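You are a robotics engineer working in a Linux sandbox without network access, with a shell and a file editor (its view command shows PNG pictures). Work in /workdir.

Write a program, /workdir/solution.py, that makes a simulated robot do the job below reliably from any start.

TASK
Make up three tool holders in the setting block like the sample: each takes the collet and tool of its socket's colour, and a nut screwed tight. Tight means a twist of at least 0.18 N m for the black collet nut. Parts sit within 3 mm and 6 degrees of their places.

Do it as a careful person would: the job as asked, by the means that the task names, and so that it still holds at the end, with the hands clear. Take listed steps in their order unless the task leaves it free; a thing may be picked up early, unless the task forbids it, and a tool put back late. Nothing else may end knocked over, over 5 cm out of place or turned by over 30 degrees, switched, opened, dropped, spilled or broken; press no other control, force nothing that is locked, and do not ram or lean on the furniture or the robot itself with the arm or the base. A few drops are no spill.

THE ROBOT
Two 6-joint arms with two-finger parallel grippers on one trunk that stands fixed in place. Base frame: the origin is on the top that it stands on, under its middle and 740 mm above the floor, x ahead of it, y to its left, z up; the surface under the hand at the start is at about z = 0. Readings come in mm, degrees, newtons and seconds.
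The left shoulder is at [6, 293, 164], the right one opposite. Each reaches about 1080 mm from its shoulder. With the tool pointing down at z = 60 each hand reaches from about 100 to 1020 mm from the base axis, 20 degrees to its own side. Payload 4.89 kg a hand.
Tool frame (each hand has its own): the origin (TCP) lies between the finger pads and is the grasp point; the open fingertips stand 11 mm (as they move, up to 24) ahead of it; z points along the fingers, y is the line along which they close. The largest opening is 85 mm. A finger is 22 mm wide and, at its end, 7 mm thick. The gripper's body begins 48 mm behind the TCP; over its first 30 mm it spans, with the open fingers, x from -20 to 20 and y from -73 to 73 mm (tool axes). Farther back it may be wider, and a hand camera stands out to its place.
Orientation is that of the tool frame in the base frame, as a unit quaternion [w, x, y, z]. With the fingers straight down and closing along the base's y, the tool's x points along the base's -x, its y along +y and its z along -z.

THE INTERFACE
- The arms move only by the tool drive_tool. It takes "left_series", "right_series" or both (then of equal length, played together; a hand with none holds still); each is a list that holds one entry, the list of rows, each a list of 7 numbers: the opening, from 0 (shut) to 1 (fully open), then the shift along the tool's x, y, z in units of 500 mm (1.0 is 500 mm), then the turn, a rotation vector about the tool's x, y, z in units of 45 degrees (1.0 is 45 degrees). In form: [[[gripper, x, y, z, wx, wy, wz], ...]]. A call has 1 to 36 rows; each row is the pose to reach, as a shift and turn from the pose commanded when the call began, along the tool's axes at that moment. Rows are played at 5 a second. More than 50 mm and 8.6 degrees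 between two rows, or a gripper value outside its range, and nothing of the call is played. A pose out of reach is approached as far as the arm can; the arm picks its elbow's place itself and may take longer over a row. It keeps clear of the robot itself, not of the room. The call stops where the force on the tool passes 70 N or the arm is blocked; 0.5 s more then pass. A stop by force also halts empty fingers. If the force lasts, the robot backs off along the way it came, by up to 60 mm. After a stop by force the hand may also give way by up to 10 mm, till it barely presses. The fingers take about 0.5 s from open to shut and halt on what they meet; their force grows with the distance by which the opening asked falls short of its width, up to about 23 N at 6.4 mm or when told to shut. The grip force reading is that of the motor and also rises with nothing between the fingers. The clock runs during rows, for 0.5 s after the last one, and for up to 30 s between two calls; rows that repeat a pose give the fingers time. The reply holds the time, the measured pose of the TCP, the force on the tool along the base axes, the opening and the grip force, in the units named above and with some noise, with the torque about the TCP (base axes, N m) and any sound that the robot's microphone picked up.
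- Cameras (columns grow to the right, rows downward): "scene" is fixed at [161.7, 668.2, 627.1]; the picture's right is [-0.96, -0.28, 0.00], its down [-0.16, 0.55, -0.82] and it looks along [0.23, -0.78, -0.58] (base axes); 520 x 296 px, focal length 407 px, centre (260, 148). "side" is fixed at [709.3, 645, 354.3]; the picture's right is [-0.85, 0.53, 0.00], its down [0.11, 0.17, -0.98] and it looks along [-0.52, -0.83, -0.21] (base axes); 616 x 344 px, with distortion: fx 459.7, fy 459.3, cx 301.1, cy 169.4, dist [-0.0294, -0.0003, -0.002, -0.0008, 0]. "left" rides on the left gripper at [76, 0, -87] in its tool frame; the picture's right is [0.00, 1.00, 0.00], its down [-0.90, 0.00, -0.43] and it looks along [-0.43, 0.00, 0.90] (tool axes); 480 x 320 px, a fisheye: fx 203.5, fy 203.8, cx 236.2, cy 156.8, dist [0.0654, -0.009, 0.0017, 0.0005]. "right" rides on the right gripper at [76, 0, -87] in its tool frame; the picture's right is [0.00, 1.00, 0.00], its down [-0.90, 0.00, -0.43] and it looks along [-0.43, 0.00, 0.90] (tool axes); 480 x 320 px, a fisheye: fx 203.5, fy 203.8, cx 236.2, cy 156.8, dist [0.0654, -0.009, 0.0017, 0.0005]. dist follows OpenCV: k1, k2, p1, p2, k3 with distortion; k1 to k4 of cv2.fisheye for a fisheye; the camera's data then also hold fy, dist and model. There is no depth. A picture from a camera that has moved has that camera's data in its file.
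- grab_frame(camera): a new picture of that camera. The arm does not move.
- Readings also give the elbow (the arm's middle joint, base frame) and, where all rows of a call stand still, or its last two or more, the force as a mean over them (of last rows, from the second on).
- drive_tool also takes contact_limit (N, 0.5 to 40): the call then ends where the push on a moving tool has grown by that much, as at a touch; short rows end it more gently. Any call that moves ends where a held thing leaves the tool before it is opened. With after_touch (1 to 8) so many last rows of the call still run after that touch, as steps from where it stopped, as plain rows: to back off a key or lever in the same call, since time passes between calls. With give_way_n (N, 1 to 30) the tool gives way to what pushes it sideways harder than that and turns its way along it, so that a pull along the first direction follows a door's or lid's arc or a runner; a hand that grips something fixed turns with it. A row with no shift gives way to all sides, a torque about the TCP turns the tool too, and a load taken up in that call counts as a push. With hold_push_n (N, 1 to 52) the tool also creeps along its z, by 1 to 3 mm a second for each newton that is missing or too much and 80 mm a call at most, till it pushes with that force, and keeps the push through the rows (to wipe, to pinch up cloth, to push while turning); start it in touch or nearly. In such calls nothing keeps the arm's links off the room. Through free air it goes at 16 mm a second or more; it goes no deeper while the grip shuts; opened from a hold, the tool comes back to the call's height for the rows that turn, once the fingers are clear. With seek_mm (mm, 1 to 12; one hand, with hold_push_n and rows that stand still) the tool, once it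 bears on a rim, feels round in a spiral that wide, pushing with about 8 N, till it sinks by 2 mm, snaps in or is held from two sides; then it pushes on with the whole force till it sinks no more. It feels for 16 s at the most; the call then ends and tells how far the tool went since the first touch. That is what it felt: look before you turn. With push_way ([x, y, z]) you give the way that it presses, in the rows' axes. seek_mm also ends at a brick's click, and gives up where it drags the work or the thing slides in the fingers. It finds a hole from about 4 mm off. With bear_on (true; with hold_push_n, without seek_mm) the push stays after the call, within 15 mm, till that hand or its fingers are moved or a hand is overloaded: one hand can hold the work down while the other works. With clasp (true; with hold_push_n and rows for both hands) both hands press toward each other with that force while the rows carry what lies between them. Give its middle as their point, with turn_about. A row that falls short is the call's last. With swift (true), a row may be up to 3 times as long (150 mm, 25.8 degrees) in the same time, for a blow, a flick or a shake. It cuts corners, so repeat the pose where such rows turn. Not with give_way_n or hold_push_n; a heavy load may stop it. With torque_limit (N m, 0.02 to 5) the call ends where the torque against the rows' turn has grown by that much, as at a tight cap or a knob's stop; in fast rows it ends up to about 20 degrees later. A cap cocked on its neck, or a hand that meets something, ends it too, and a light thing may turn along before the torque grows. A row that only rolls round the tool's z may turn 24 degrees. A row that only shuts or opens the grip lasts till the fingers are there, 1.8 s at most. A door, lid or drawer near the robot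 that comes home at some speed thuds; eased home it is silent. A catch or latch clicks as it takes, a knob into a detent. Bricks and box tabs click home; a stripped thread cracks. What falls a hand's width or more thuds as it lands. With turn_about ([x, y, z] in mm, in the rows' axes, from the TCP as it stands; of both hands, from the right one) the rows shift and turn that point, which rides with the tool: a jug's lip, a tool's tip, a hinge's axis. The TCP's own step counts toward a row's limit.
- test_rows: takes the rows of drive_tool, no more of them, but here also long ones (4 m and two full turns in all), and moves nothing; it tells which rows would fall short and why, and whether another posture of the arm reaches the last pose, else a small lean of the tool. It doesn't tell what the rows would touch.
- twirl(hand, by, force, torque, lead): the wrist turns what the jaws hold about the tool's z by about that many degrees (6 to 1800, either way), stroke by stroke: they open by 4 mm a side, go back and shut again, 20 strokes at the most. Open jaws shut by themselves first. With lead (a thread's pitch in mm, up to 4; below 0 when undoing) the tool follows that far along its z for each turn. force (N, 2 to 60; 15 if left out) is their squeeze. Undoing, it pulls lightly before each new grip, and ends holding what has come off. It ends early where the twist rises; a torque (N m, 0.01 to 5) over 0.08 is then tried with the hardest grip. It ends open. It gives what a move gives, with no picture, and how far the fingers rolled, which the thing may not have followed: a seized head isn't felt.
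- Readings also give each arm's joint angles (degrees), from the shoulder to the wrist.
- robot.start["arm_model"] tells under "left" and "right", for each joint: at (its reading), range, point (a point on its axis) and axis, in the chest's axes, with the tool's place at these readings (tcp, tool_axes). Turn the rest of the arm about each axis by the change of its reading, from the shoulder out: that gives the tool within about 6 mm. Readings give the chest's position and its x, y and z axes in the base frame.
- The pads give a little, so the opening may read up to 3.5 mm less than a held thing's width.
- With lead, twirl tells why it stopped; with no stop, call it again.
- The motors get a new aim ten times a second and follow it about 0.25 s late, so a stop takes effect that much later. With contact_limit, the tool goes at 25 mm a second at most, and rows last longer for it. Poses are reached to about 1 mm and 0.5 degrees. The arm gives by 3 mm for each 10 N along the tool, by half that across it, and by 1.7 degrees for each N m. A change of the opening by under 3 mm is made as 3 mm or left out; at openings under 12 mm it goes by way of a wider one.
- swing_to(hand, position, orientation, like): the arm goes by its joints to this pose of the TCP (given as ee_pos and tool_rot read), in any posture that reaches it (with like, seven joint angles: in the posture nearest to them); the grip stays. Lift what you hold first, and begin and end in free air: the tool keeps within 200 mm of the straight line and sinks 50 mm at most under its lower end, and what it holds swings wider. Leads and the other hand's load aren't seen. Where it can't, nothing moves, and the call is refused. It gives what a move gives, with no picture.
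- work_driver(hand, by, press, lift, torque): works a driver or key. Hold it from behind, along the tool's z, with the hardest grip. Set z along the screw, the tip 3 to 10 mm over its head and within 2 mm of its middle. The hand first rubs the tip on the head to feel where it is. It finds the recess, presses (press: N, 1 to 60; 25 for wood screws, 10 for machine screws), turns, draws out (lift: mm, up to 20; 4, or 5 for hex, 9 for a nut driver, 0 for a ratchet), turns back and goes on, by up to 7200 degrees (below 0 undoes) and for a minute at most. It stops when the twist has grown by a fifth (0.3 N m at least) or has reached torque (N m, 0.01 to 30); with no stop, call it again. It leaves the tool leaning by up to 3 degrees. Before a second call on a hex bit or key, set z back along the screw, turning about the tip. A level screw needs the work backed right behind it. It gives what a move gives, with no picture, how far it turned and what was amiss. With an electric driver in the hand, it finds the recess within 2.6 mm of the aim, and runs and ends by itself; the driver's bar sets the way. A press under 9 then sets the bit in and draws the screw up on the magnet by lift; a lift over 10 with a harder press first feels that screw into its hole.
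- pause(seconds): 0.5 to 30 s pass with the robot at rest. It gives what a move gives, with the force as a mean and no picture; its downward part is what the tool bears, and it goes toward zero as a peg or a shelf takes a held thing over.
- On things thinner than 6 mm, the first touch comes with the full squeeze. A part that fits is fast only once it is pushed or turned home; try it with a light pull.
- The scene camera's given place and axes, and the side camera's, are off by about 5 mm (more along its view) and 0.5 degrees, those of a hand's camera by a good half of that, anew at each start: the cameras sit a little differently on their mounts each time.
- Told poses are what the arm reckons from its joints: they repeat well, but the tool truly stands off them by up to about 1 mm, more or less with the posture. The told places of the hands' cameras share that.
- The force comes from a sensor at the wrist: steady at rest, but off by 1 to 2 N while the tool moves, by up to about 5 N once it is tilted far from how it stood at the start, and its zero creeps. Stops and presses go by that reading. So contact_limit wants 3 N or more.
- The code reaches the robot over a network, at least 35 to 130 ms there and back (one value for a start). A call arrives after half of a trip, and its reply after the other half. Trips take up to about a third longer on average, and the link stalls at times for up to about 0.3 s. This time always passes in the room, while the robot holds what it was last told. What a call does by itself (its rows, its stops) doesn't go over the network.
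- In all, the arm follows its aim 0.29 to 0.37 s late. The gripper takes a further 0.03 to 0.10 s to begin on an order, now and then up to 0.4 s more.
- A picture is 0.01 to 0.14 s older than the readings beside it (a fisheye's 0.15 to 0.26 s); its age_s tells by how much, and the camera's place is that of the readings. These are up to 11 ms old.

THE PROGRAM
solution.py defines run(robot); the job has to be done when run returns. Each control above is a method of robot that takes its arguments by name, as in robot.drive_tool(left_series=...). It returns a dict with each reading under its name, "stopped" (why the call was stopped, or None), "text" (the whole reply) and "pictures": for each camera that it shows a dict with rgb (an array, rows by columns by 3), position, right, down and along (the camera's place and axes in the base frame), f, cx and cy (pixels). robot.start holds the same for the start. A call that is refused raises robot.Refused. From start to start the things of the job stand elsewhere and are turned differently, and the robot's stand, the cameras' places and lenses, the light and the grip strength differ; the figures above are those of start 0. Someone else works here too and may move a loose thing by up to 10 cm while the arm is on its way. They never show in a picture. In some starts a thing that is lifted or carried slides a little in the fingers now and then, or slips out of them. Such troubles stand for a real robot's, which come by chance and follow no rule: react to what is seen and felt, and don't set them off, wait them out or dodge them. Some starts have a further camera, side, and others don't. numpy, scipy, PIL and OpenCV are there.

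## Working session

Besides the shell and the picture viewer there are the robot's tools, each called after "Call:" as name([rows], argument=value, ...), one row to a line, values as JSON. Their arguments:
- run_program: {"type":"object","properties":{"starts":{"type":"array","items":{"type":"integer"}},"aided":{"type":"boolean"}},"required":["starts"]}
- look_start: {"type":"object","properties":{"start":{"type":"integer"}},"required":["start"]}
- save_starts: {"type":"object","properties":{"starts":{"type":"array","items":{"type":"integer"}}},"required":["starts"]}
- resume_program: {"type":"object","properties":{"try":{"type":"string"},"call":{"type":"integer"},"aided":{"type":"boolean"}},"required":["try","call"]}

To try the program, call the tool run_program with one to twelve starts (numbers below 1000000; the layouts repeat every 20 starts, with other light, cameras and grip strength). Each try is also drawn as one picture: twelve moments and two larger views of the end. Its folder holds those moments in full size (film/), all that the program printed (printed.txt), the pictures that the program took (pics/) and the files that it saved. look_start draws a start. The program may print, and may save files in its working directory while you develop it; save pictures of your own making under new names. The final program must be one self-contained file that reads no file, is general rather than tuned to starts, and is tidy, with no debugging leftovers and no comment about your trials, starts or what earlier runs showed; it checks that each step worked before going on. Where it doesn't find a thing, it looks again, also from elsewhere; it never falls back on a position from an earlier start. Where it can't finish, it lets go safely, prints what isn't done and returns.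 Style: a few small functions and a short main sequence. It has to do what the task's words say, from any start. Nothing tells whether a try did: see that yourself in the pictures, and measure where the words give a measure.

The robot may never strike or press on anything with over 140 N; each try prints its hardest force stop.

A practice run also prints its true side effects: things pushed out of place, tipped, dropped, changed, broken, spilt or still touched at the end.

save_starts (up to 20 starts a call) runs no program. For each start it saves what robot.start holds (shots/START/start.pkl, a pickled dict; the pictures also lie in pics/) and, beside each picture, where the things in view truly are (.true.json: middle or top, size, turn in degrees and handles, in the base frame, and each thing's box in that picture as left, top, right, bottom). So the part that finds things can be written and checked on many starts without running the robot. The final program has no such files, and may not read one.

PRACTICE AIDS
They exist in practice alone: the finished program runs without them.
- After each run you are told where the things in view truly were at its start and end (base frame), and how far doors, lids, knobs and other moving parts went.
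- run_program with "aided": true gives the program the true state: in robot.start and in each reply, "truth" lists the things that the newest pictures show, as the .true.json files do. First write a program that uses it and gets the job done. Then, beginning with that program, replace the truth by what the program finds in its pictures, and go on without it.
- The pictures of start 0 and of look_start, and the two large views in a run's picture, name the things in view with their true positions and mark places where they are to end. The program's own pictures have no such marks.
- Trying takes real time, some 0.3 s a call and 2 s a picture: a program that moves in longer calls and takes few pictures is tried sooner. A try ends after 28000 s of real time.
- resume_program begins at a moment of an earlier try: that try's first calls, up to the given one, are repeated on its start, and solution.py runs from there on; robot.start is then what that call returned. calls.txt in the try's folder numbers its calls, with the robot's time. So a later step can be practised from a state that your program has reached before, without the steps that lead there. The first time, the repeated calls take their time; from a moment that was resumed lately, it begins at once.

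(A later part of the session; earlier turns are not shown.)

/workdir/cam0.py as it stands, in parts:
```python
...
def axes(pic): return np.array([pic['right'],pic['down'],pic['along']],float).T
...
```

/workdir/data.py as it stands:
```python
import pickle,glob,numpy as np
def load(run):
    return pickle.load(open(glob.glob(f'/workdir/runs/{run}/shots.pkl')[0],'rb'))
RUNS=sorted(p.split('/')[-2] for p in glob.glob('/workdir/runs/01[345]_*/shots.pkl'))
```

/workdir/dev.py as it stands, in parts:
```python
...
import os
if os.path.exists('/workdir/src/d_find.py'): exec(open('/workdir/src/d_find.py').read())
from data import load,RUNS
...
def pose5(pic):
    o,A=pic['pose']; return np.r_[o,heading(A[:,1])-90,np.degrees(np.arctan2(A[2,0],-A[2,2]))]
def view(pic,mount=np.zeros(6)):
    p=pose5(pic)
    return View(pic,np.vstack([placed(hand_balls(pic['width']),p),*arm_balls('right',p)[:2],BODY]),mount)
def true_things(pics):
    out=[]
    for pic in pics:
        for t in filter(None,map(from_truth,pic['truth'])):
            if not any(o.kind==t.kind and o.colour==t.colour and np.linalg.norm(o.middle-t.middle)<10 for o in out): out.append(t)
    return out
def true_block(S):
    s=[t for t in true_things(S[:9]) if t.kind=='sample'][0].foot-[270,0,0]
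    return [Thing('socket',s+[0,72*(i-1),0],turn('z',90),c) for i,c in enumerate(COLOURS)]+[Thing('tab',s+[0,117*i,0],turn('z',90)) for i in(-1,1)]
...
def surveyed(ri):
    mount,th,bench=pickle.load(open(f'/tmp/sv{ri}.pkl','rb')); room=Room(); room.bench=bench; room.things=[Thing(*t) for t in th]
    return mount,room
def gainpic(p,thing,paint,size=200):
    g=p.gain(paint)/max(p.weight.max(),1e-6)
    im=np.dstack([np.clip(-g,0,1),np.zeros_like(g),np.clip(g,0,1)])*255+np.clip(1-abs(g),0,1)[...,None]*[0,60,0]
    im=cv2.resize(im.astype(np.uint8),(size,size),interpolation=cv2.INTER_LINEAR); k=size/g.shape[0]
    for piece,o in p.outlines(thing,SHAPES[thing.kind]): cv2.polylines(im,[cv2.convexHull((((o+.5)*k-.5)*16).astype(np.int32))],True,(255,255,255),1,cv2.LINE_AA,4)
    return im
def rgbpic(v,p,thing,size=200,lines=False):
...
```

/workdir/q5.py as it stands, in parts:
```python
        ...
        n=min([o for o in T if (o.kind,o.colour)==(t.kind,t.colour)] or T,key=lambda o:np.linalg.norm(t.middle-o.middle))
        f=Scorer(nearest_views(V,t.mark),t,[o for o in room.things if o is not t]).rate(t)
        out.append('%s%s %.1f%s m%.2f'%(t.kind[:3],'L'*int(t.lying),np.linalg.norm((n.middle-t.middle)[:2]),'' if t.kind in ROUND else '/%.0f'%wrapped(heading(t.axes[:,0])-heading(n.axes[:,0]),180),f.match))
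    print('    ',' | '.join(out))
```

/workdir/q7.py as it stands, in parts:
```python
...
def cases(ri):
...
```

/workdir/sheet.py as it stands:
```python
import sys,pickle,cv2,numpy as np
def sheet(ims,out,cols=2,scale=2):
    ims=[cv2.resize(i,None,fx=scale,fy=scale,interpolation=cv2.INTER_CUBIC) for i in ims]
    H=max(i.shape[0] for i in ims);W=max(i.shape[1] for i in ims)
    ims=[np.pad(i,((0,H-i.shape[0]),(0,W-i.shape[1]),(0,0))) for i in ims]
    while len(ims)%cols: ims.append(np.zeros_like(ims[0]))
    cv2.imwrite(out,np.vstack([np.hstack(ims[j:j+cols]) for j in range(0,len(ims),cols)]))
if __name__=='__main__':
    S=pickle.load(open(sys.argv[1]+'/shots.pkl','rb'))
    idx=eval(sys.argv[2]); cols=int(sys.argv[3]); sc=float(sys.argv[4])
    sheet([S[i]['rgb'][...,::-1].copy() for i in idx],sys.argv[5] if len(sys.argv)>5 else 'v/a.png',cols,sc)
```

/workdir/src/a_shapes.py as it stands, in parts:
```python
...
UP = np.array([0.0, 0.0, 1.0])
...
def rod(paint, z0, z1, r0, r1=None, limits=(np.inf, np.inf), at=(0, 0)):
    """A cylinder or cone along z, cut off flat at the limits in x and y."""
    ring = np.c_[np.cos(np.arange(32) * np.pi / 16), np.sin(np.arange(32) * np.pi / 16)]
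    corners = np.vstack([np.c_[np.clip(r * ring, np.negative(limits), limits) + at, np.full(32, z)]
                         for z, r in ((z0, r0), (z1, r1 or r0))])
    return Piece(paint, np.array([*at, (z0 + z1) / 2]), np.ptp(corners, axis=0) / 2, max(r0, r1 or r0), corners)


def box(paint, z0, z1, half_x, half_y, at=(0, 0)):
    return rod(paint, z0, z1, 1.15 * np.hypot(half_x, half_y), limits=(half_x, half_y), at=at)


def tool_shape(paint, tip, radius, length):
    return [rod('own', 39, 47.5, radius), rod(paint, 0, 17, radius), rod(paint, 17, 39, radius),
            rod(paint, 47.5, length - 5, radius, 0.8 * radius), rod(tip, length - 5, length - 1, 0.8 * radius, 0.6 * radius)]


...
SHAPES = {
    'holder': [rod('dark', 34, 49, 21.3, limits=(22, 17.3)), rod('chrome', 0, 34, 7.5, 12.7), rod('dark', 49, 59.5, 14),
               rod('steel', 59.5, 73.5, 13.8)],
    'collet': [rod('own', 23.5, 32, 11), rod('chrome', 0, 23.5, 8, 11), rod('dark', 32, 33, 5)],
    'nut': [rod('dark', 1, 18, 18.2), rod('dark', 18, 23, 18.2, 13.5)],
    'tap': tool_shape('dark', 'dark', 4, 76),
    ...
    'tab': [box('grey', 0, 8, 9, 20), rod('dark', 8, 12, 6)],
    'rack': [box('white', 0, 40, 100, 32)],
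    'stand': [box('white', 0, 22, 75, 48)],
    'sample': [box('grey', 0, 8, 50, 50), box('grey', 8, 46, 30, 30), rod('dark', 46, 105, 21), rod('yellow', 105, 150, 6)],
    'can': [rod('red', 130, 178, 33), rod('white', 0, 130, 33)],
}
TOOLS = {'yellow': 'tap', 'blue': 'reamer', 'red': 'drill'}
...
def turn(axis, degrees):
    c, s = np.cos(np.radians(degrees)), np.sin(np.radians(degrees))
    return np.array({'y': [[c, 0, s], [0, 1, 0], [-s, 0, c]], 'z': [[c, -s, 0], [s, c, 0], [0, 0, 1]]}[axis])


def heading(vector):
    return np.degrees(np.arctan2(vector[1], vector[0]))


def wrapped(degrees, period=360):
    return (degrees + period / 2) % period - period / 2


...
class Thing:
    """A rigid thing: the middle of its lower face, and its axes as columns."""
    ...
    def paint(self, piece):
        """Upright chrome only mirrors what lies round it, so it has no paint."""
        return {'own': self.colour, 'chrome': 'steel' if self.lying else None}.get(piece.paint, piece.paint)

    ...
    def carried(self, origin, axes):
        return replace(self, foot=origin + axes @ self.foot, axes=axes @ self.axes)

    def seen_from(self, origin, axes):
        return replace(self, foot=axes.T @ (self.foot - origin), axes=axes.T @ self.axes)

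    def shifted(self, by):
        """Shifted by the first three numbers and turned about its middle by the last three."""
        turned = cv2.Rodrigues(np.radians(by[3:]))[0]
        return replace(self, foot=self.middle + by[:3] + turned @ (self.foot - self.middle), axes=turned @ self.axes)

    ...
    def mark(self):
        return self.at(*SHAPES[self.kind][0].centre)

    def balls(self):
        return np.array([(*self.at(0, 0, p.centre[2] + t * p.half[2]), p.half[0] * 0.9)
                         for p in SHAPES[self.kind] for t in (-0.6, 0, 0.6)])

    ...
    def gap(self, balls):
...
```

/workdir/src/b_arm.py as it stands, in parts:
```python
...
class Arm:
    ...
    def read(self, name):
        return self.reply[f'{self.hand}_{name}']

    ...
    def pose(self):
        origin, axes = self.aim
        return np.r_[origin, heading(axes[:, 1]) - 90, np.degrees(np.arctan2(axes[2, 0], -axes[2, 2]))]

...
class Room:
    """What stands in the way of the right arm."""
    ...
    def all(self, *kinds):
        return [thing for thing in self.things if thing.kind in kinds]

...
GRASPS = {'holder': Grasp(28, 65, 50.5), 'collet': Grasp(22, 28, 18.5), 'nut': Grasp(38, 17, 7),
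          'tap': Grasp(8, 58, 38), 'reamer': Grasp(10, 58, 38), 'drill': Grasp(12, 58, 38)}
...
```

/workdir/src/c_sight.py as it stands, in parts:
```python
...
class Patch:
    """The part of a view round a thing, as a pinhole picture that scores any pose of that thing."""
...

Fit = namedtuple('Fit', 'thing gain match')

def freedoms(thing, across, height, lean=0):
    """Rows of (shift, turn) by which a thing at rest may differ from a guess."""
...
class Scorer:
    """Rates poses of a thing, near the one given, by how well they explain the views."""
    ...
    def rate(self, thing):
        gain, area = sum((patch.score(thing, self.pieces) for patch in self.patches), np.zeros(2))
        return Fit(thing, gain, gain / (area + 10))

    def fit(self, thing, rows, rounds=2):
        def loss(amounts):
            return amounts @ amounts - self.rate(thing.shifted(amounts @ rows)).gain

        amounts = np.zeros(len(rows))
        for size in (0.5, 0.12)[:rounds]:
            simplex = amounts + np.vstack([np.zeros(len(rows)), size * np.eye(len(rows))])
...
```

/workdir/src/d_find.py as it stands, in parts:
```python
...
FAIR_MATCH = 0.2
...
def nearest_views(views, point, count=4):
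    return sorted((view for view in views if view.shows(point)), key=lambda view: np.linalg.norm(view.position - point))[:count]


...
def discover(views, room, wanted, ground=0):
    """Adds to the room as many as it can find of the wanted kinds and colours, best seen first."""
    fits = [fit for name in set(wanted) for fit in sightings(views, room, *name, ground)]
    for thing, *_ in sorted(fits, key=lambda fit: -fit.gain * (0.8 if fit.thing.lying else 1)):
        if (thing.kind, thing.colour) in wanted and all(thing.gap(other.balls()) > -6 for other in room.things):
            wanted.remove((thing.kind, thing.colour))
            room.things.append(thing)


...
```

View /workdir/v/a.png

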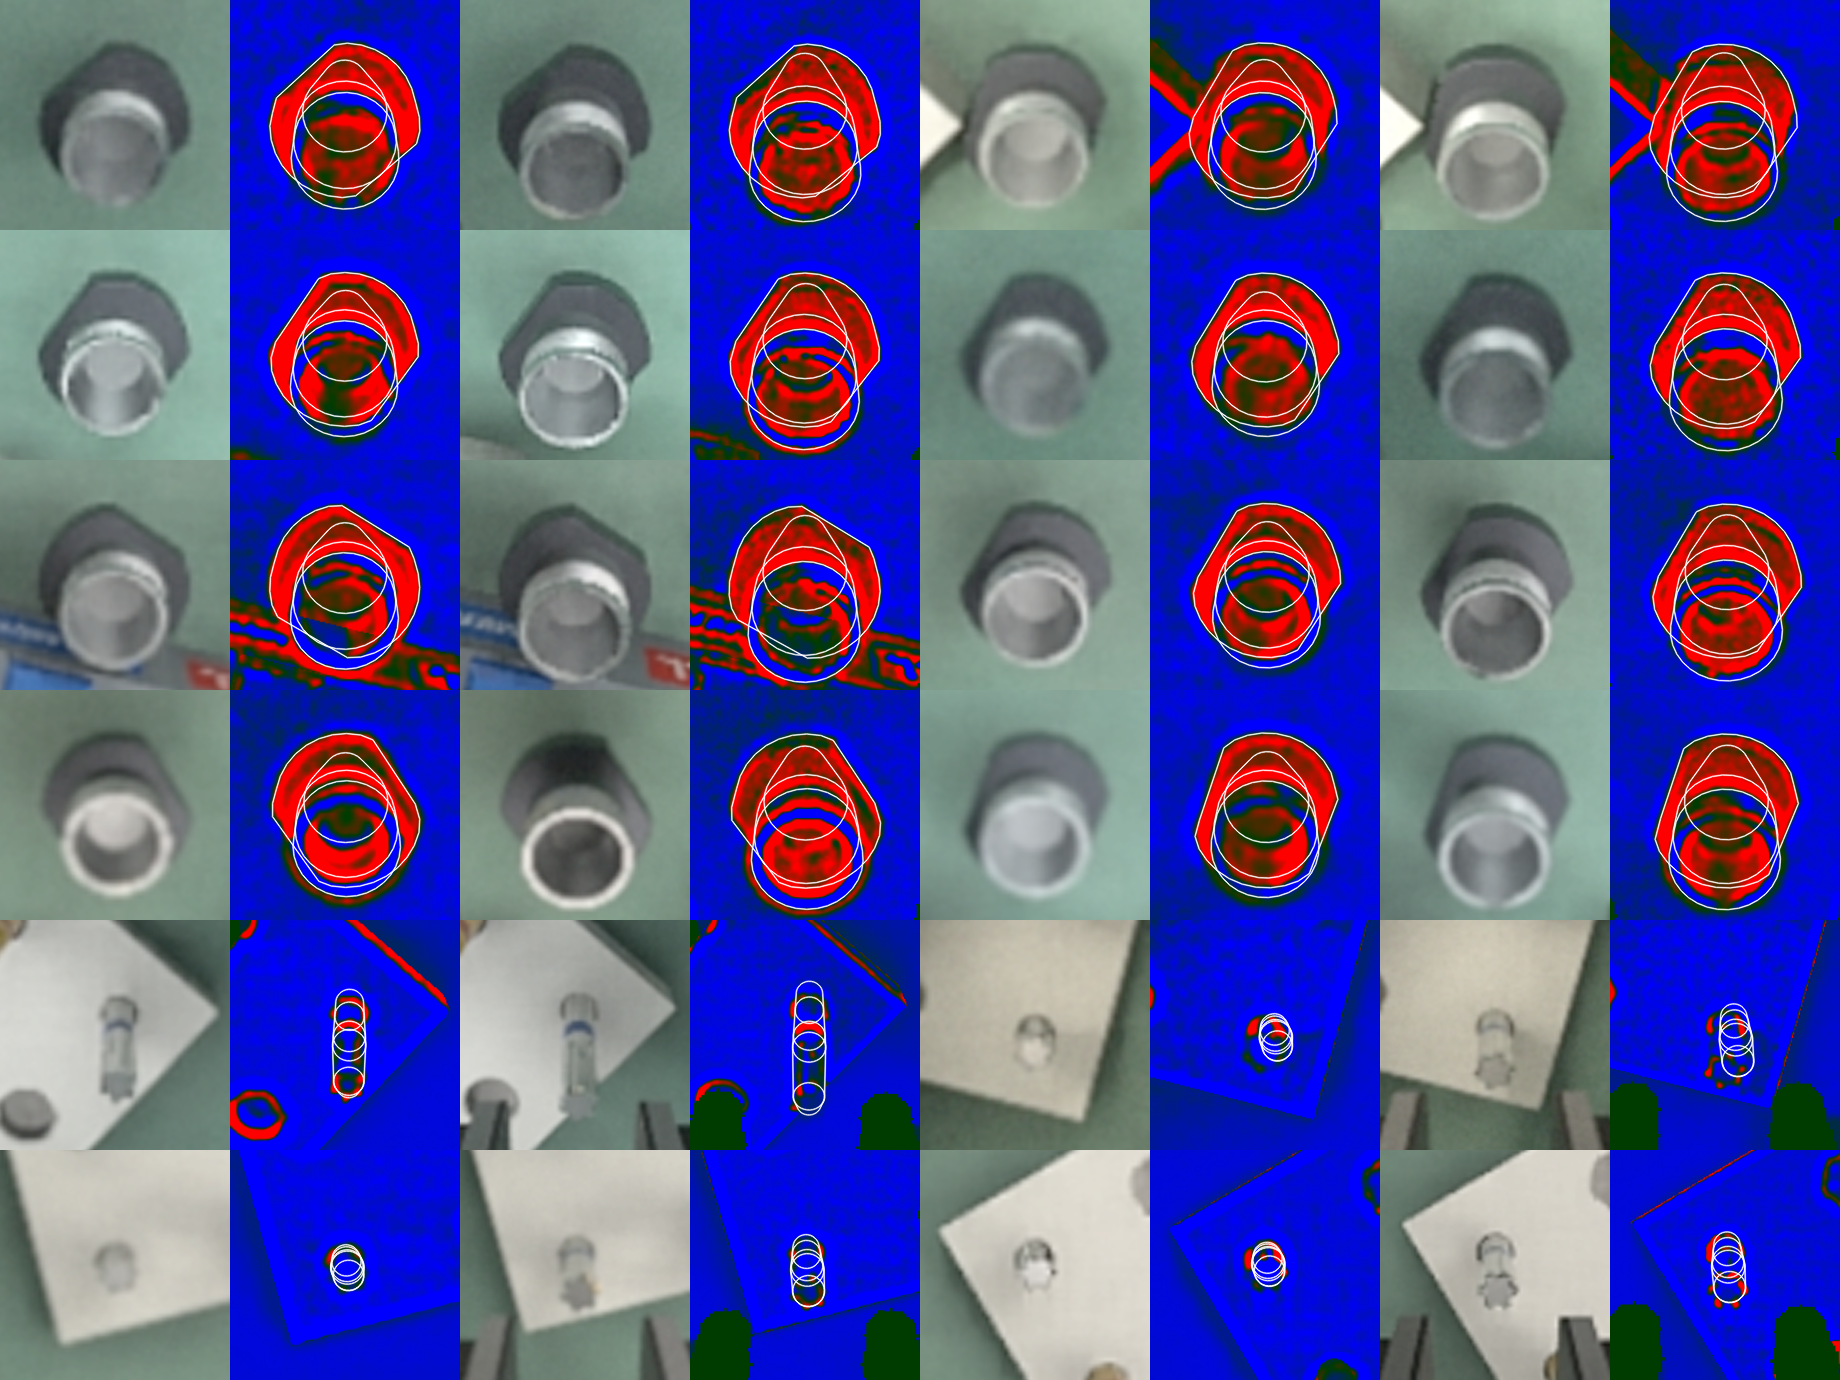

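```bash
cd /workdir; cat > q11.py <<'E'
import sys; __name__='x'
exec(open('q7.py').read())
def hand_fit(v,room,held,pose,slide,across,pitch,spin):
    t=held.carried(*pose); x,y=pose[1][:,0],pose[1][:,1]
    rows=np.array([r for r in [[*slide*UP,0,0,0],[*across*np.cross(y,UP),0,0,0],[*0.3*y,0,0,0],[0,0,0,*pitch*y],[0,0,0,*spin*t.axes[:,2]]] if np.any(r)])
    sc=Scorer([v],room,t,25)
    g=max((sc.rate(t.shifted(np.r_[0,0,-d,0,0,0])) for d in np.arange(0,3*slide+.1,2)),key=lambda f:f.gain).thing
    return sc.fit(g,rows),sc
ims=[];R={}
exec(sys.argv[2])
for ri in eval(sys.argv[1]):
    for S,i,mount,room,t,known in cases(ri):
        if t.kind in TOOLS.values() and pose5(S[i])[4]>5: continue
        V=[view(p,mount) for p in S[i-2:i]]
        f=Scorer(V,known,t,12).fit(t,freedoms(t,6,0))
        held=f.thing.seen_from(*S[i]['pose']); held.foot[1]=0
        for j in range(i,i+3):
            if S[j]['tag'] not in('gripped','lifted','above'): break
            tt=[o for o in true_things(S[j:j+1]) if (o.kind,o.colour)==(t.kind,t.colour)]
            if not tt or S[j]['width']<3: continue
            tt=min(tt,key=lambda o:np.linalg.norm(o.foot-S[j]['pose'][0]))
            tl=tt.seen_from(*S[j]['pose']).middle
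            if j==i: tl0=tl
            r2=Room(); r2.bench=room.bench; r2.things=room.all('socket','tab','rack','stand','sample')+[o for o in true_things(S[j:j+1]) if o.kind in GRASPS and np.linalg.norm(o.middle-tt.middle)>1]
            v=view(S[j],mount)
            g,sc=hand_fit(v,r2,held,S[j]['pose'],0 if j==i else 8,AC,PI,3*(t.kind=='holder'))
            e=(g.thing.seen_from(*S[j]['pose']).foot-held.foot-(tl-tl0))@S[j]['pose'][1].T@turn('z',pose5(S[j])[3])
            ey=wrapped(heading(g.thing.axes[:,0])-heading(tt.axes[:,0]),180)*(t.kind=='holder')
            R.setdefault((t.kind,S[j]['tag']),[]).append([*e,ey,g.thing.lean,g.match])
            if np.linalg.norm(tl-tl0)>2 or abs(e[2])>3 or abs(e[0])>1.5:
                print(ri,j,t.kind,S[j]['tag'],'true slide',(tl-tl0).round(1),'err',e.round(1),'m %.2f'%g.match)
                if len(ims)<40: p=sc.patches[0]; ims+=[rgbpic(v,p,g.thing,230),gainpic(p,g.thing,t.paint(SHAPES[t.kind][0]),230)]
for k,r in sorted(R.items()):
    r=np.array(r); print('%-7s %-7s'%k,len(r),'mean',r.mean(0).round(1),'sd',r.std(0)[:4].round(1),'max',abs(r).max(0)[:5].round(1),'minmatch %.2f'%r[:,5].min())
if ims: sheet(ims,OUT,8,1)
E
(python q11.py 'range(0,17,2)' 'AC=1;PI=0;OUT="v/a.png"' > /tmp/o1 &  python q11.py 'range(1,17,2)' 'AC=1;PI=0;OUT="v/b.png"' > /tmp/o2; wait); tail -n 45 /tmp/o1
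```

```text
10 54 nut lifted true slide [ 0.5 -0.5  0.1] err [ 1.6  0.1 -1. ] m 0.32
10 67 nut above true slide [0.5 0.1 0.8] err [ 1.5 -0.7 -0.1] m 0.49
10 72 drill lifted true slide [ 0.3 -0.3 -0.2] err [ 2.1 -0.5 -2.5] m 0.33
12 18 holder lifted true slide [ 0.3  0.6 -0.5] err [ 1.8 -0.1 -2.3] m 0.58
12 30 collet lifted true slide [-0.2  0.1  0.6] err [ 2.   0.9 -3.5] m 0.35
12 31 collet above true slide [-0.6  0.4  0.1] err [ 0.9  0.7 -3.2] m 0.40
12 35 collet gripped true slide [0. 0. 0.] err [-2.4  0.8  0. ] m 0.29
12 36 collet lifted true slide [0.6 0.2 0.3] err [ 1.2  0.6 -5.6] m 0.27
12 37 collet above true slide [0.1 0.2 0.2] err [ 0.2 -0.1 -5.1] m 0.28
12 53 tap lifted true slide [-0.1 -0.9 -0.3] err [ 3.4  1.8 -4. ] m 0.45
12 59 nut lifted true slide [-0.1 -0.   1. ] err [ 2.2  1.  -2.3] m 0.44
12 60 nut above true slide [0.7 0.3 0.4] err [ 3.1  0.9 -3.3] m 0.49
12 71 nut lifted true slide [0.8 0.1 0.3] err [ 1.6 -0.1  0.6] m 0.44
12 77 drill lifted true slide [-0.2  0.5  0.2] err [ 4.2  0.2 -6.6] m 0.35
12 78 drill above true slide [-0.1 -0.   0.4] err [ 2.3 -0.4 -4.1] m 0.24
12 84 nut above true slide [-0.4  0.4 -0. ] err [ 1.8 -1.1 -3. ] m 0.54
14 54 nut lifted true slide [-0.1  0.2  0.1] err [ 1.7  0.7 -2.8] m 0.43
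14 55 nut above true slide [0.1 0.1 0.6] err [ 2.   1.4 -0.7] m 0.52
14 66 nut lifted true slide [0.5 0.2 0.8] err [ 2.2  1.2 -1.5] m 0.44
14 67 nut above true slide [-0.1  0.5  0.4] err [ 1.7  0.5 -1. ] m 0.37
14 72 drill lifted true slide [-0.1 -0.2 -0.5] err [ 4.5  0.1 -7.6] m 0.29
14 73 drill above true slide [-0.3  0.2 -0.1] err [-0.2 -0.  -3.8] m 0.28
16 19 holder above true slide [0.1 0.3 0.5] err [ 2.5 -0.9 -1.3] m 0.58
16 42 collet lifted true slide [-0.2  0.  -0. ] err [-0.1 -0.4 -3.8] m 0.00
16 43 collet above true slide [-1.   0.1 -0.1] err [ -0.9  -0.6 -14.6] m -0.12
16 48 tap lifted true slide [ 0.1 -0.1  0.1] err [ 2.4 -0.2 -1.7] m 0.53
16 72 drill lifted true slide [0.2 0.3 0.1] err [ 4.1 -1.2 -5.4] m 0.38
collet  above   26 mean [ 0.3  0.3 -1.9  0.   0.2  0.3] sd [0.8 0.7 3.2 0. ] max [ 2.   2.3 14.6  0.   1.4] minmatch -0.12
collet  gripped 27 mean [-0.2  0.3  0.   0.   0.   0.4] sd [0.5 0.5 0.  0. ] max [2.4 1.2 0.  0.  0. ] minmatch 0.00
collet  lifted  26 mean [ 0.5  0.2 -1.4  0.   0.1  0.2] sd [0.8 0.6 2.5 0. ] max [2.3 1.5 9.8 0.  1.7] minmatch -0.14
drill   above   8 mean [ 1.7  0.2 -3.3  0.   0.2  0.2] sd [1.3 0.4 0.6 0. ] max [3.4 0.8 4.1 0.  0.4] minmatch 0.15
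drill   gripped 9 mean [-0.2  0.2 -0.   0.   0.   0.3] sd [0.4 0.2 0.  0. ] max [0.7 0.7 0.  0.  0. ] minmatch 0.24
drill   lifted  9 mean [ 3.5 -0.2 -4.7  0.   0.   0.3] sd [1.1 0.7 2.  0. ] max [4.6 1.2 7.6 0.  0.2] minmatch 0.29
holder  above   26 mean [ 0.4  0.3 -0.5 -0.9  0.2  0.4] sd [1.  0.9 0.8 4. ] max [ 3.4  1.7  2.6 14.3  0.6] minmatch 0.14
holder  gripped 27 mean [ 0.2  0.2  0.  -0.9  0.   0.5] sd [0.3 0.5 0.  4. ] max [ 0.8  1.2  0.  15.3  0. ] minmatch 0.23
holder  lifted  26 mean [ 0.7  0.1 -0.9 -1.5  0.1  0.5] sd [0.7 0.6 0.8 4.3] max [ 2.   1.3  2.4 14.8  0.2] minmatch 0.32
nut     above   25 mean [ 1.1  0.2 -0.9  0.   0.1  0.4] sd [0.9 0.7 1.1 0. ] max [3.1 1.4 3.3 0.  0.3] minmatch 0.18
nut     gripped 25 mean [ 0.2  0.3 -0.   0.   0.   0.5] sd [0.2 0.6 0.  0. ] max [0.8 1.3 0.  0.  0. ] minmatch 0.35
nut     lifted  25 mean [ 1.5  0.3 -1.   0.   0.   0.4] sd [0.7 0.7 2.4 0. ] max [2.5 1.4 9.8 0.  0.3] minmatch 0.32
reamer  above   7 mean [0.3 0.5 1.7 0.  0.3 0.4] sd [0.4 0.5 0.7 0. ] max [0.8 0.9 2.8 0.  0.6] minmatch 0.31
reamer  gripped 7 mean [ 0.3 -0.  -0.   0.   0.   0.5] sd [0.2 0.2 0.  0. ] max [0.6 0.4 0.  0.  0. ] minmatch 0.35
reamer  lifted  7 mean [0.3 0.1 0.8 0.  0.1 0.4] sd [0.3 0.5 1.  0. ] max [0.8 0.9 2.1 0.  0.3] minmatch 0.22
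tap     above   9 mean [ 0.7  0.5 -0.2  0.   0.2  0.4] sd [0.8 0.2 1.3 0. ] max [1.8 0.8 2.3 0.  0.5] minmatch 0.26
tap     gripped 9 mean [-0.   0.1  0.   0.   0.   0.5] sd [0.4 0.4 0.  0. ] max [1.1 0.9 0.  0.  0. ] minmatch 0.40
tap     lifted  9 mean [ 2.   0.4 -1.2  0.   0.1  0.5] sd [1.  0.8 1.7 0. ] max [3.4 1.8 4.  0.  0.2] minmatch 0.45
```

View /workdir/v/a.png

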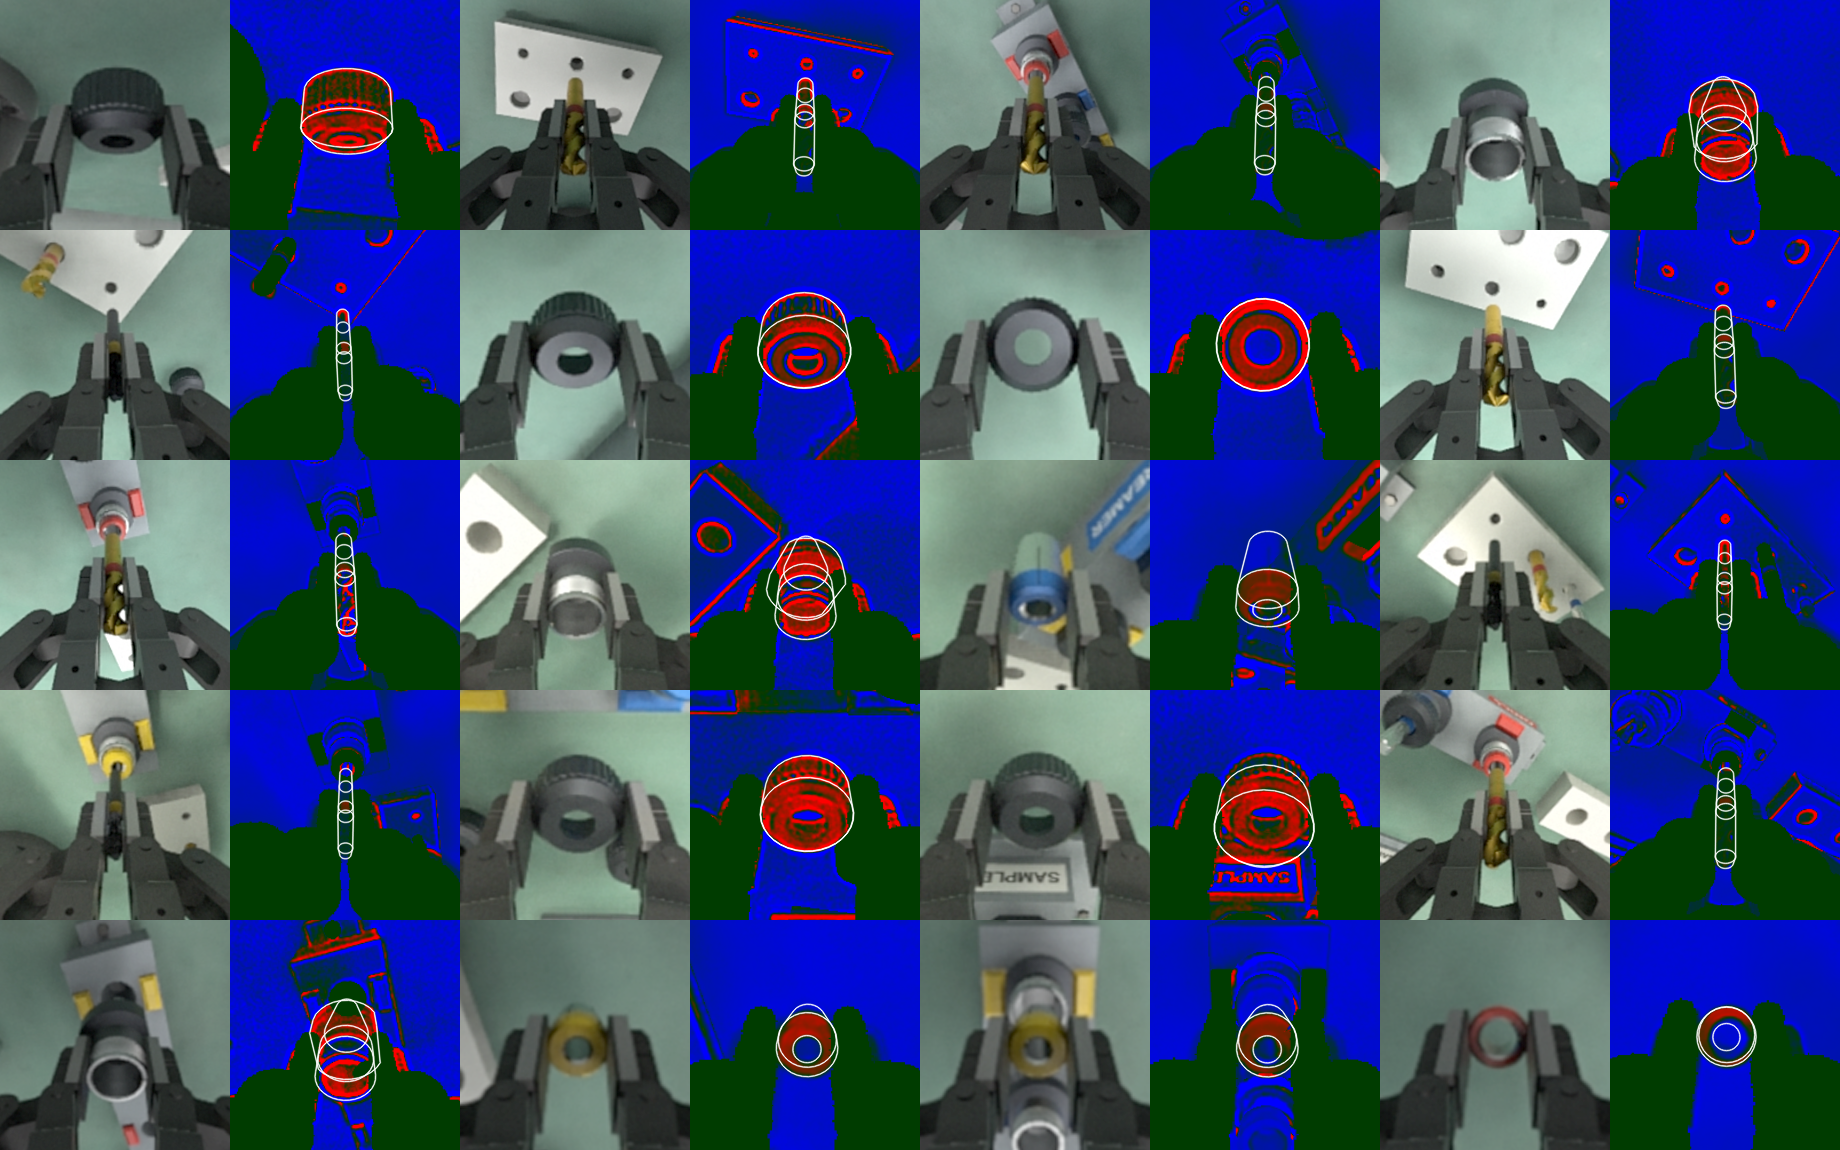

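```bash
cd /workdir; python - <<'E'
s=open('/workdir/src/c_sight.py').read()
s=s.replace('''        def loss(amounts):
            return amounts @ amounts - self.rate(thing.shifted(amounts @ rows)).gain

        amounts = np.zeros(len(rows))
''','''        def loss(amounts):
            return doubt * amounts @ amounts - self.rate(thing.shifted(amounts @ rows)).gain

        amounts, doubt = np.zeros(len(rows)), 1 + 0.005 * self.rate(thing).area
''')
s=s.replace("Fit = namedtuple('Fit', 'thing gain match')","Fit = namedtuple('Fit', 'thing gain area match')").replace("Fit(thing, gain, gain / (area + 10))","Fit(thing, gain, area, gain / (area + 10))")
open('/workdir/src/c_sight.py','w').write(s)
s=open('/workdir/q11.py').read()
s=s.replace("[*0.3*y,0,0,0],","").replace("0 if j==i else 8,AC,PI,3*(t.kind=='holder'))","8,AC,PI,0)").replace("for j in range(i,i+3)","for j in range(i+1,i+3)").replace("            if j==i: tl0=tl\n","            tl0=replace(t,foot=t.foot-np.mean([s.foot for s in room.all('socket')],axis=0)+true_block(S)[1].foot).seen_from(*S[i]['pose']).middle\n").replace("'m %.2f'%g.match)","'m %.2f'%g.match,'tilt %.0f'%pose5(S[j])[4])")
open('/workdir/q11.py','w').write(s)
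E
cat > q12.py <<'E'
exec(open('dev.py').read())
R={}
for ri in range(17):
    S=load(RUNS[ri]); mount,room=surveyed(ri); room.things=room.all('socket','tab','rack','stand','sample')
    for i,p in enumerate(S):
        if p['tag'] in('placed','tight'):
            t=Thing(p['thing'][0],*p['thing'][2:],p['thing'][1]); t.foot=t.foot.copy()
            so=min(room.all('socket'),key=lambda s:np.linalg.norm(s.foot[:2]-t.foot[:2])); t.foot[:2]=so.foot[:2]
            tt=[o for o in true_things([p]) if o.kind==t.kind and np.linalg.norm(o.middle-t.middle)<10]
            if not tt: print(ri,i,t.kind,'absent'); continue
            if p['tag']=='tight': room.things.pop()
            sc=Scorer([view(p,mount)],room,t,15)
            a=sc.fit(t,freedoms(t,0,6)); b=sc.fit(t,freedoms(t,4,0)); room.things.append(t)
            e=[a.thing.foot[2]-tt[0].foot[2],*((b.thing.foot-t.foot)@turn('z',pose5(p)[3]))[:2],wrapped(heading(b.thing.axes[:,0])-90,180)*(t.kind=='holder'),a.match]
            if abs(e[0])>2.5 or e[4]<.2 or abs(e[3])>4: print(ri,i,t.kind,np.round(e,1),'tilt %.0f'%pose5(p)[4])
            R.setdefault(t.kind+p['tag'],[]).append(e)
for k,r in R.items():
    r=np.array(r); print('%-7s'%k,len(r),'mean',r.mean(0).round(2),'sd',r.std(0).round(2),'max',abs(r).max(0)[:4].round(1),'minmatch %.2f'%r[:,4].min())
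E
(python q11.py 'range(0,17)' 'AC=0;PI=0;OUT="v/a.png"' > /tmp/o1 &  python q12.py > /tmp/o2; wait); tail -n 45 /tmp/o1; echo; tail -n 40 /tmp/o2
```

```text
0 19 holder above true slide [1.5 0.4 0. ] err [ 1.5 -0.4 -0.3] m 0.48 tilt 0
2 66 nut lifted true slide [ 0.2 -0.6 -0.6] err [-0.2  0.6 -4.9] m 0.44 tilt 30
2 67 nut above true slide [ 0.4 -0.4  0.2] err [ 0.4  0.4 -4. ] m 0.16 tilt 30
4 66 nut lifted true slide [-0.3  0.5  0.3] err [-0.3 -0.5  9.9] m 0.43 tilt -0
5 24 holder lifted true slide [-0.6  2.  -0.8] err [-0.6 -2.  -0. ] m 0.54 tilt 0
5 61 reamer above true slide [ 0.1  0.5 -0.3] err [ 0.1 -0.5 -5.5] m 0.16 tilt -0
6 42 collet lifted true slide [0.2 0.2 0.4] err [ 0.4 -0.2 -9.8] m -0.16 tilt 30
7 13 holder above true slide [0.  0.5 3.2] err [ 0.  -0.5 -0.6] m 0.55 tilt -0
10 42 collet lifted true slide [-0.1  1.1 -0.1] err [-0.2 -1.1 -4.6] m -0.05 tilt 30
10 43 collet above true slide [ 0.6  1.2 -0.3] err [  0.3  -1.2 -11. ] m 0.07 tilt 30
11 78 nut lifted true slide [ 0.9 -0.5  2.9] err [0.9 0.5 0.2] m 0.33 tilt -0
12 36 collet lifted true slide [1.9 5.  1.4] err [ 1.9 -5.  -3.6] m 0.24 tilt -0
12 37 collet above true slide [1.4 5.  1.3] err [ 1.4 -5.  -3.5] m 0.27 tilt -0
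12 71 nut lifted true slide [ 0.1  0.8 -0.2] err [ 0.1 -0.8  7.5] m 0.41 tilt -0
13 54 reamer lifted true slide [-0.1  0.1 24.1] err [-0.1 -0.  -0.3] m 0.49 tilt -0
13 55 reamer above true slide [ 0.  -0.8 26.3] err [-0.1  1.   2.8] m 0.45 tilt -0
14 73 drill above true slide [ 0.5  0.7 -0.1] err [ 0.5 -0.7 -4.1] m 0.27 tilt -0
15 31 collet above true slide [ 0.1  0.1 -0.4] err [-0.1 -0.1 -3.4] m 0.01 tilt 30
16 43 collet above true slide [-0.  -0.4 -0.1] err [ -0.1   0.4 -21. ] m -0.15 tilt 30
collet  above   45 mean [-0.1 -0.2 -1.3  0.   0.2  0.3] sd [0.5 1.  3.5 0. ] max [ 1.4  5.  21.   0.   1.4] minmatch -0.15
collet  lifted  47 mean [ 0.  -0.2 -0.9  0.   0.1  0.2] sd [0.4 0.9 1.7 0. ] max [1.9 5.  9.8 0.  1.7] minmatch -0.16
drill   above   12 mean [ 0.   0.2 -1.2  0.   0.2  0.2] sd [0.4 0.6 1.4 0. ] max [0.6 1.4 4.1 0.  0.4] minmatch 0.12
drill   lifted  13 mean [ 0.2 -0.1 -0.1  0.   0.   0.3] sd [0.5 0.5 1.3 0. ] max [1.1 1.  2.6 0.  0.2] minmatch 0.22
holder  above   48 mean [ 0.1 -0.3 -0.2  0.2  0.2  0.4] sd [0.6 0.4 1.1 3. ] max [ 1.5  1.3  2.7 15.2  0.6] minmatch 0.12
holder  lifted  49 mean [ 0.1 -0.4  0.2 -0.   0.1  0.5] sd [0.4 0.5 0.6 2.6] max [ 1.2  2.   1.7 15.2  0.3] minmatch 0.31
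nut     above   43 mean [-0.  -0.1 -0.2  0.   0.1  0.4] sd [0.5 0.7 1.  0. ] max [1.1 1.7 4.  0.  0.3] minmatch 0.16
nut     lifted  44 mean [-0.  -0.1  0.5  0.   0.   0.4] sd [0.4 0.6 2.1 0. ] max [0.9 1.5 9.9 0.  0.3] minmatch 0.29
reamer  above   12 mean [0.1 0.1 1.2 0.  0.3 0.4] sd [0.3 0.7 2.2 0. ] max [0.8 1.4 5.5 0.  0.6] minmatch 0.16
reamer  lifted  12 mean [ 0.1 -0.1  0.5  0.   0.1  0.4] sd [0.4 0.5 1.  0. ] max [0.9 1.2 2.5 0.  0.3] minmatch 0.22
tap     above   14 mean [-0.   0.1  0.6  0.   0.2  0.4] sd [0.3 0.5 0.9 0. ] max [0.7 1.1 2.  0.  0.5] minmatch 0.24
tap     lifted  14 mean [-0.  -0.   0.9  0.   0.1  0.5] sd [0.3 0.5 0.7 0. ] max [0.7 0.9 2.9 0.  0.2] minmatch 0.31

3 20 holder [-0.3 -0.1 -0.2 -4.6  0.6] tilt -0
4 20 holder [-0.5 -0.5  0.1 17.4  0.4] tilt 0
4 56 nut [-2.6 -1.1 -0.2  0.   0.5] tilt 0
5 44 collet [-5.4  1.  -0.3  0.   0.4] tilt 45
5 62 reamer [ 4.1  2.4 -0.   0.   1. ] tilt 0
6 14 holder [-0.4 -0.1  0.4 10.6  0.3] tilt 0
6 20 holder [-1.9 -0.5  0.3 15.9  0.3] tilt 0
6 26 holder [-0.5 -0.4 -0.4 17.9  0.2] tilt -0
6 38 collet [-3.2 -1.2  0.1  0.   0.4] tilt 0
6 44 collet [-5.5 -0.6 -0.2  0.   0.5] tilt 30
6 62 reamer [ 4.3  2.6 -0.1  0.   0.5] tilt 0
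6 74 drill [-2.3 -0.8  0.2  0.   0.2] tilt 0
9 55 tap [ 2.7  1.1 -0.7  0.   0.6] tilt 0
10 20 holder [-2.7 -0.9  0.5 -9.9  0.3] tilt -0
10 62 reamer [4.5 2.4 0.3 0.  0.4] tilt -0
11 14 holder [-1.6 -0.8 -0.  -5.1  0.3] tilt -0
11 26 holder [-1.4 -0.8 -0.2 20.   0.3] tilt 0
11 62 reamer [ 1.8 -0.7 -1.5  0.   0.2] tilt 15
12 20 holder [ 1.1  0.2 -0.1  7.4  0.3] tilt 0
12 61 nut [-2.6 -0.8  0.8  0.   0.5] tilt 0
12 67 reamer [3.9 2.3 0.2 0.  0.3] tilt -0
13 14 holder [-1.8 -0.4  0.2 -5.2  0.4] tilt 0
14 26 holder [-0.9 -0.4  0.3 16.3  0.3] tilt 0
14 38 collet [-3.3 -1.2  0.1  0.   0.6] tilt 0
14 62 reamer [ 4.3  1.5 -0.5  0.   0.1] tilt 15
15 20 holder [-0.7 -0.2 -0.   6.9  0.3] tilt 0
15 26 holder [-0.8 -0.5 -0.5 17.4  0.3] tilt 0
15 32 collet [-7.7 -0.8 -0.4  0.   0.5] tilt 30
15 44 reamer [ 4.   2.3 -1.2  0.   0.2] tilt 0
15 62 drill [ 0.1  0.5 -0.2  0.   0.2] tilt -0
16 38 collet [-2.9 -1.2  0.1  0.   0.6] tilt 0
16 44 collet [-5.8 -0.8 -0.4  0.   0.5] tilt 30
16 62 reamer [ 3.   1.8 -0.2  0.   0.3] tilt -0
holderplaced 48 mean [-0.35 -0.17  0.02  3.19  0.42] sd [0.95 0.35 0.36 7.03 0.11] max [ 2.7  0.9  0.7 20. ] minmatch 0.23
colletplaced 45 mean [-1.64 -0.35  0.22  0.    0.48] sd [1.69 0.43 0.4  0.   0.1 ] max [7.7 1.2 1.1 0. ] minmatch 0.22
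tapplaced 15 mean [0.69 0.32 0.35 0.   0.7 ] sd [1.12 0.49 0.46 0.   0.14] max [3.  1.3 1.1 0. ] minmatch 0.41
nutplaced 43 mean [-1.18 -0.39  0.01  0.    0.47] sd [0.97 0.45 0.42 0.   0.07] max [4.4 1.1 0.8 0. ] minmatch 0.33
nuttight 3 mean [-0.19 -2.33  0.64  0.    0.5 ] sd [0.36 0.16 0.01 0.   0.06] max [0.7 2.5 0.7 0. ] minmatch 0.42
reamerplaced 15 mean [ 2.94  1.51 -0.05  0.    0.42] sd [1.3  1.01 0.63 0.   0.21] max [4.5 2.9 1.5 0. ] minmatch 0.14
drillplaced 13 mean [-0.64  0.04 -0.01  0.    0.26] sd [1.1  0.59 0.38 0.   0.05] max [2.4 1.2 0.6 0. ] minmatch 0.18
```

```bash
cd /workdir; python - <<'E'
s=open('/workdir/src/a_shapes.py').read()
s=s.replace("[box('white', 0, 40, 100, 32)]","[box('white', 39, 40, 100, 32), box('grey', 0, 39, 100, 32)]").replace("[box('white', 0, 22, 75, 48)]","[box('white', 21, 22, 75, 48), box('grey', 0, 21, 75, 48)]")
s=s.replace("rod('dark', 32, 33, 5)]","rod(None, 32, 33, 6)]").replace("rod('dark', 18, 23, 18.2, 13.5)]","rod('dark', 18, 22.9, 18.2, 13.5), rod(None, 22.9, 23, 8)]")
s=s.replace("return [rod('own', 39, 47.5, radius), rod(paint, 0, 17, radius), rod(paint, 17, 39, radius),","return [rod('own', 39, 47.5, radius), rod(paint, 0, 17, radius), rod(paint, 17, 39, radius),")
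open('/workdir/src/a_shapes.py','w').write(s)
s=open('/workdir/q5.py').read()
s=s.replace("Scorer(nearest_views(V,t.mark),t,[o for o in room.things if o is not t]).rate(t)","Scorer(nearest_views(V,t.mark),room,t).rate(t)")
s=s.replace("        out.append(","        d=np.linalg.norm((n.middle-t.middle)[:2])\n        if d>8 or t.lying or f.match<.3 or t.kind in TOOLS.values(): out.append('%s '%t.mark.round()*int(d>8)+")
open('/workdir/q5.py','w').write(s)
E
(python q5.py 'range(0,17,2)' > /tmp/o1 &  python q5.py 'range(1,17,2)' > /tmp/o2; wait); cat /tmp/o1 /tmp/o2 | sed 's/bench.*missing//'
```

```text
013_start5 62s  [('tap', 'yellow'), ('drill', 'red')]
     [ 779. -730.   43.] rea 467.1 m0.20
014_start102 59s  [('nut', None), ('drill', 'red')]
     [ 365. -491.    5.] tapL 129.3 m0.49 | [ 774. -725.   43.] rea 483.9 m0.19
014_start104 53s  [('tap', 'yellow'), ('reamer', 'blue')]
     col 1.0 m0.28 | [  40. -111.   17.] colL 449.3 m-0.64 | [190. 463.  43.] hol 290.2/-28 m0.22 | [571. 323.  13.] driL 785.8 m-0.49
015_start126 59s  [('drill', 'red')]
     [ 359. -208.    8.] tapL 18.8 m-0.07 | [ 759. -613.   44.] rea 485.6 m0.20
015_start129 63s  [('tap', 'yellow'), ('reamer', 'blue'), ('drill', 'red')]
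     nutL 2.1 m0.57 | nutL 0.8 m0.61
015_start131 59s  [('reamer', 'blue'), ('drill', 'red')]
     [ 577. -177.    2.] sam 8.1/-11 m0.46 | col 1.8 m0.27 | [ 332. -552.    7.] tapL 132.2 m0.34
015_start133 57s  [('tap', 'yellow')]
     [ 578. -129.    2.] sam 8.0/86 m0.42 | nutL 3.4 m0.48 | [628. 371.   6.] driL 864.9 m-0.66 | col 1.9 m0.23 | [ 784. -741.   44.] rea 548.3 m0.20
015_start135 58s  [('tap', 'yellow'), ('drill', 'red')]
     [127. 530.  42.] rea 877.8 m0.20
015_start138 63s  [('reamer', 'blue'), ('drill', 'red')]
     [ 770. -659.   43.] hol 847.0/27 m0.17 | [ 423. -425.    8.] tapL 125.7 m0.50
014_start101 59s  [('nut', None), ('drill', 'red')]
     [558. 570. 154.] can 287.3 m0.32 | [536. 542.  23.] col 955.5 m1.01 | [ 284. -163.    5.] tapL 20.0 m0.31 | [ 695. -541.   42.] rea 510.0 m0.20
014_start103 57s  [('drill', 'red')]
     [ 293. -510.    6.] tapL 131.5 m0.52 | [ 777. -729.   43.] rea 528.0 m0.20
015_start121 54s  [('nut', None), ('tap', 'yellow'), ('reamer', 'blue'), ('drill', 'red')]
     [561. 571. 152.] can 289.7 m0.35 | [536. 539.  25.] col 953.0 m0.99
015_start127 58s  [('holder', None), ('tap', 'yellow'), ('drill', 'red')]
     [244.   6.  13.] colL 276.1 m-0.51 | [ 781. -736.   44.] rea 542.9 m0.20
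015_start130 54s  [('tap', 'yellow'), ('reamer', 'blue'), ('drill', 'red')]
     [ 578. -128.    4.] sam 8.0/80 m0.42
015_start132 57s  [('holder', None), ('tap', 'yellow'), ('drill', 'red')]
     [ 783. -738.   44.] rea 587.3 m0.23
015_start134 69s  [('tap', 'yellow')]
     [578. 359.   7.] driL 760.8 m-0.33 | [ 744. -722.   43.] rea 511.3 m0.20
015_start137 60s  [('holder', None), ('drill', 'red')]
     [ 360. -453.    6.] tapL 128.2 m0.50 | col 1.8 m0.29 | [ 784. -693.   44.] rea 492.9 m0.22
```

```bash
cd /workdir; python - <<'E'
s=open('/workdir/src/a_shapes.py').read()
s=s.replace("p.half[0] * 0.9)","min(p.half[:2]))")
s=s.replace("[rod('red', 130, 178, 33), rod('white', 0, 130, 33)]","[rod('red', 130, 178, 33), rod('white', 35, 130, 33), rod('red', 0, 35, 33)]")
open('/workdir/src/a_shapes.py','w').write(s)
s=open('/workdir/src/d_find.py').read()
s=s.replace('''        if (thing.kind, thing.colour) in wanted and all(thing.gap(other.balls()) > -6 for other in room.things):
''','''        if ((thing.kind, thing.colour) in wanted and all(other.gap(thing.balls()) > -7 for other in room.things)
                and Scorer(nearest_views(views, thing.mark), room, thing).rate(thing).match > FAIR_MATCH):
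''')
open('/workdir/src/d_find.py','w').write(s)
E
cat > q13.py <<'E'
exec(open('dev.py').read())
ims=[]
for ri in (3,7):
    S=load(RUNS[ri]); mount,room=surveyed(ri); V=[view(p,mount) for p in S[:9]]; T=true_things(S[:9])
    for k in ('can','sample'):
        t=[t for t in T if t.kind==k][0]
        if k=='sample': t.axes=np.eye(3)
        for v in nearest_views(V,t.mark,2): p=Patch(v,room,t,5); ims+=[rgbpic(v,p,t,450,True)]
sheet(ims,'v/a.png',4,1)
E
python q13.py; (python q5.py 'range(0,17,2)' > /tmp/o1 &  python q5.py 'range(1,17,2)' > /tmp/o2; wait); cat /tmp/o1 /tmp/o2 | sed 's/bench.*missing//'
```

```text
013_start5 59s  []
     tap 1.0 m1.43 | dri 0.7 m0.65 | rea 2.5 m0.29
014_start102 60s  []
     tap 1.3 m1.53 | dri 1.4 m0.71 | rea 1.5 m0.29
014_start104 57s  [('reamer', 'blue')]
     tap 0.5 m1.37 | dri 0.6 m0.55 | col 1.0 m0.28
015_start126 63s  []
     tap 1.2 m1.12 | dri 1.9 m0.65 | rea 1.4 m0.36
015_start129 63s  []
     nutL 2.1 m0.57 | nutL 0.8 m0.61 | tap 0.9 m1.01 | dri 0.6 m0.54 | rea 2.3 m0.26
015_start131 59s  []
     [ 577. -177.    2.] sam 8.1/-11 m0.46 | tap 1.7 m1.36 | dri 1.7 m0.68 | col 1.8 m0.27 | rea 2.1 m0.39
015_start133 58s  []
     [ 578. -129.    2.] sam 8.0/86 m0.42 | nutL 3.4 m0.48 | tap 2.1 m1.04 | dri 0.7 m0.47 | col 1.9 m0.23 | rea 2.2 m0.25 | [ 797. -751.   28.] col 880.9 m0.29
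015_start135 63s  [('reamer', 'blue')]
     tap 0.6 m1.77 | dri 0.9 m0.66
015_start138 68s  []
     [655. 412. 159.] can 9.9 m0.30 | tap 2.0 m1.80 | dri 2.2 m0.82 | rea 3.2 m0.58
014_start101 55s  []
     [559. 570. 154.] can 288.0 m0.33 | tap 1.6 m1.44 | dri 1.1 m0.76 | rea 2.7 m0.43
014_start103 58s  []
     tap 0.2 m1.53 | dri 1.1 m0.76 | rea 0.5 m0.60
015_start121 56s  []
     [561. 572. 153.] can 291.0 m0.37 | tap 1.5 m1.59 | dri 1.3 m0.74 | rea 3.7 m0.47
015_start127 63s  []
     tap 1.5 m1.91 | dri 1.4 m0.69 | rea 1.2 m0.58
015_start130 53s  [('reamer', 'blue')]
     [ 578. -128.    4.] sam 8.0/80 m0.42 | tap 2.4 m1.27 | dri 2.3 m0.64
015_start132 58s  []
     tap 1.5 m1.15 | dri 2.3 m0.47 | rea 3.8 m0.42
015_start134 71s  []
     tap 1.4 m1.79 | dri 0.5 m0.82 | rea 3.9 m0.39
015_start137 66s  []
     tap 0.6 m1.66 | dri 2.0 m0.72 | col 1.8 m0.29 | rea 1.1 m0.21
```

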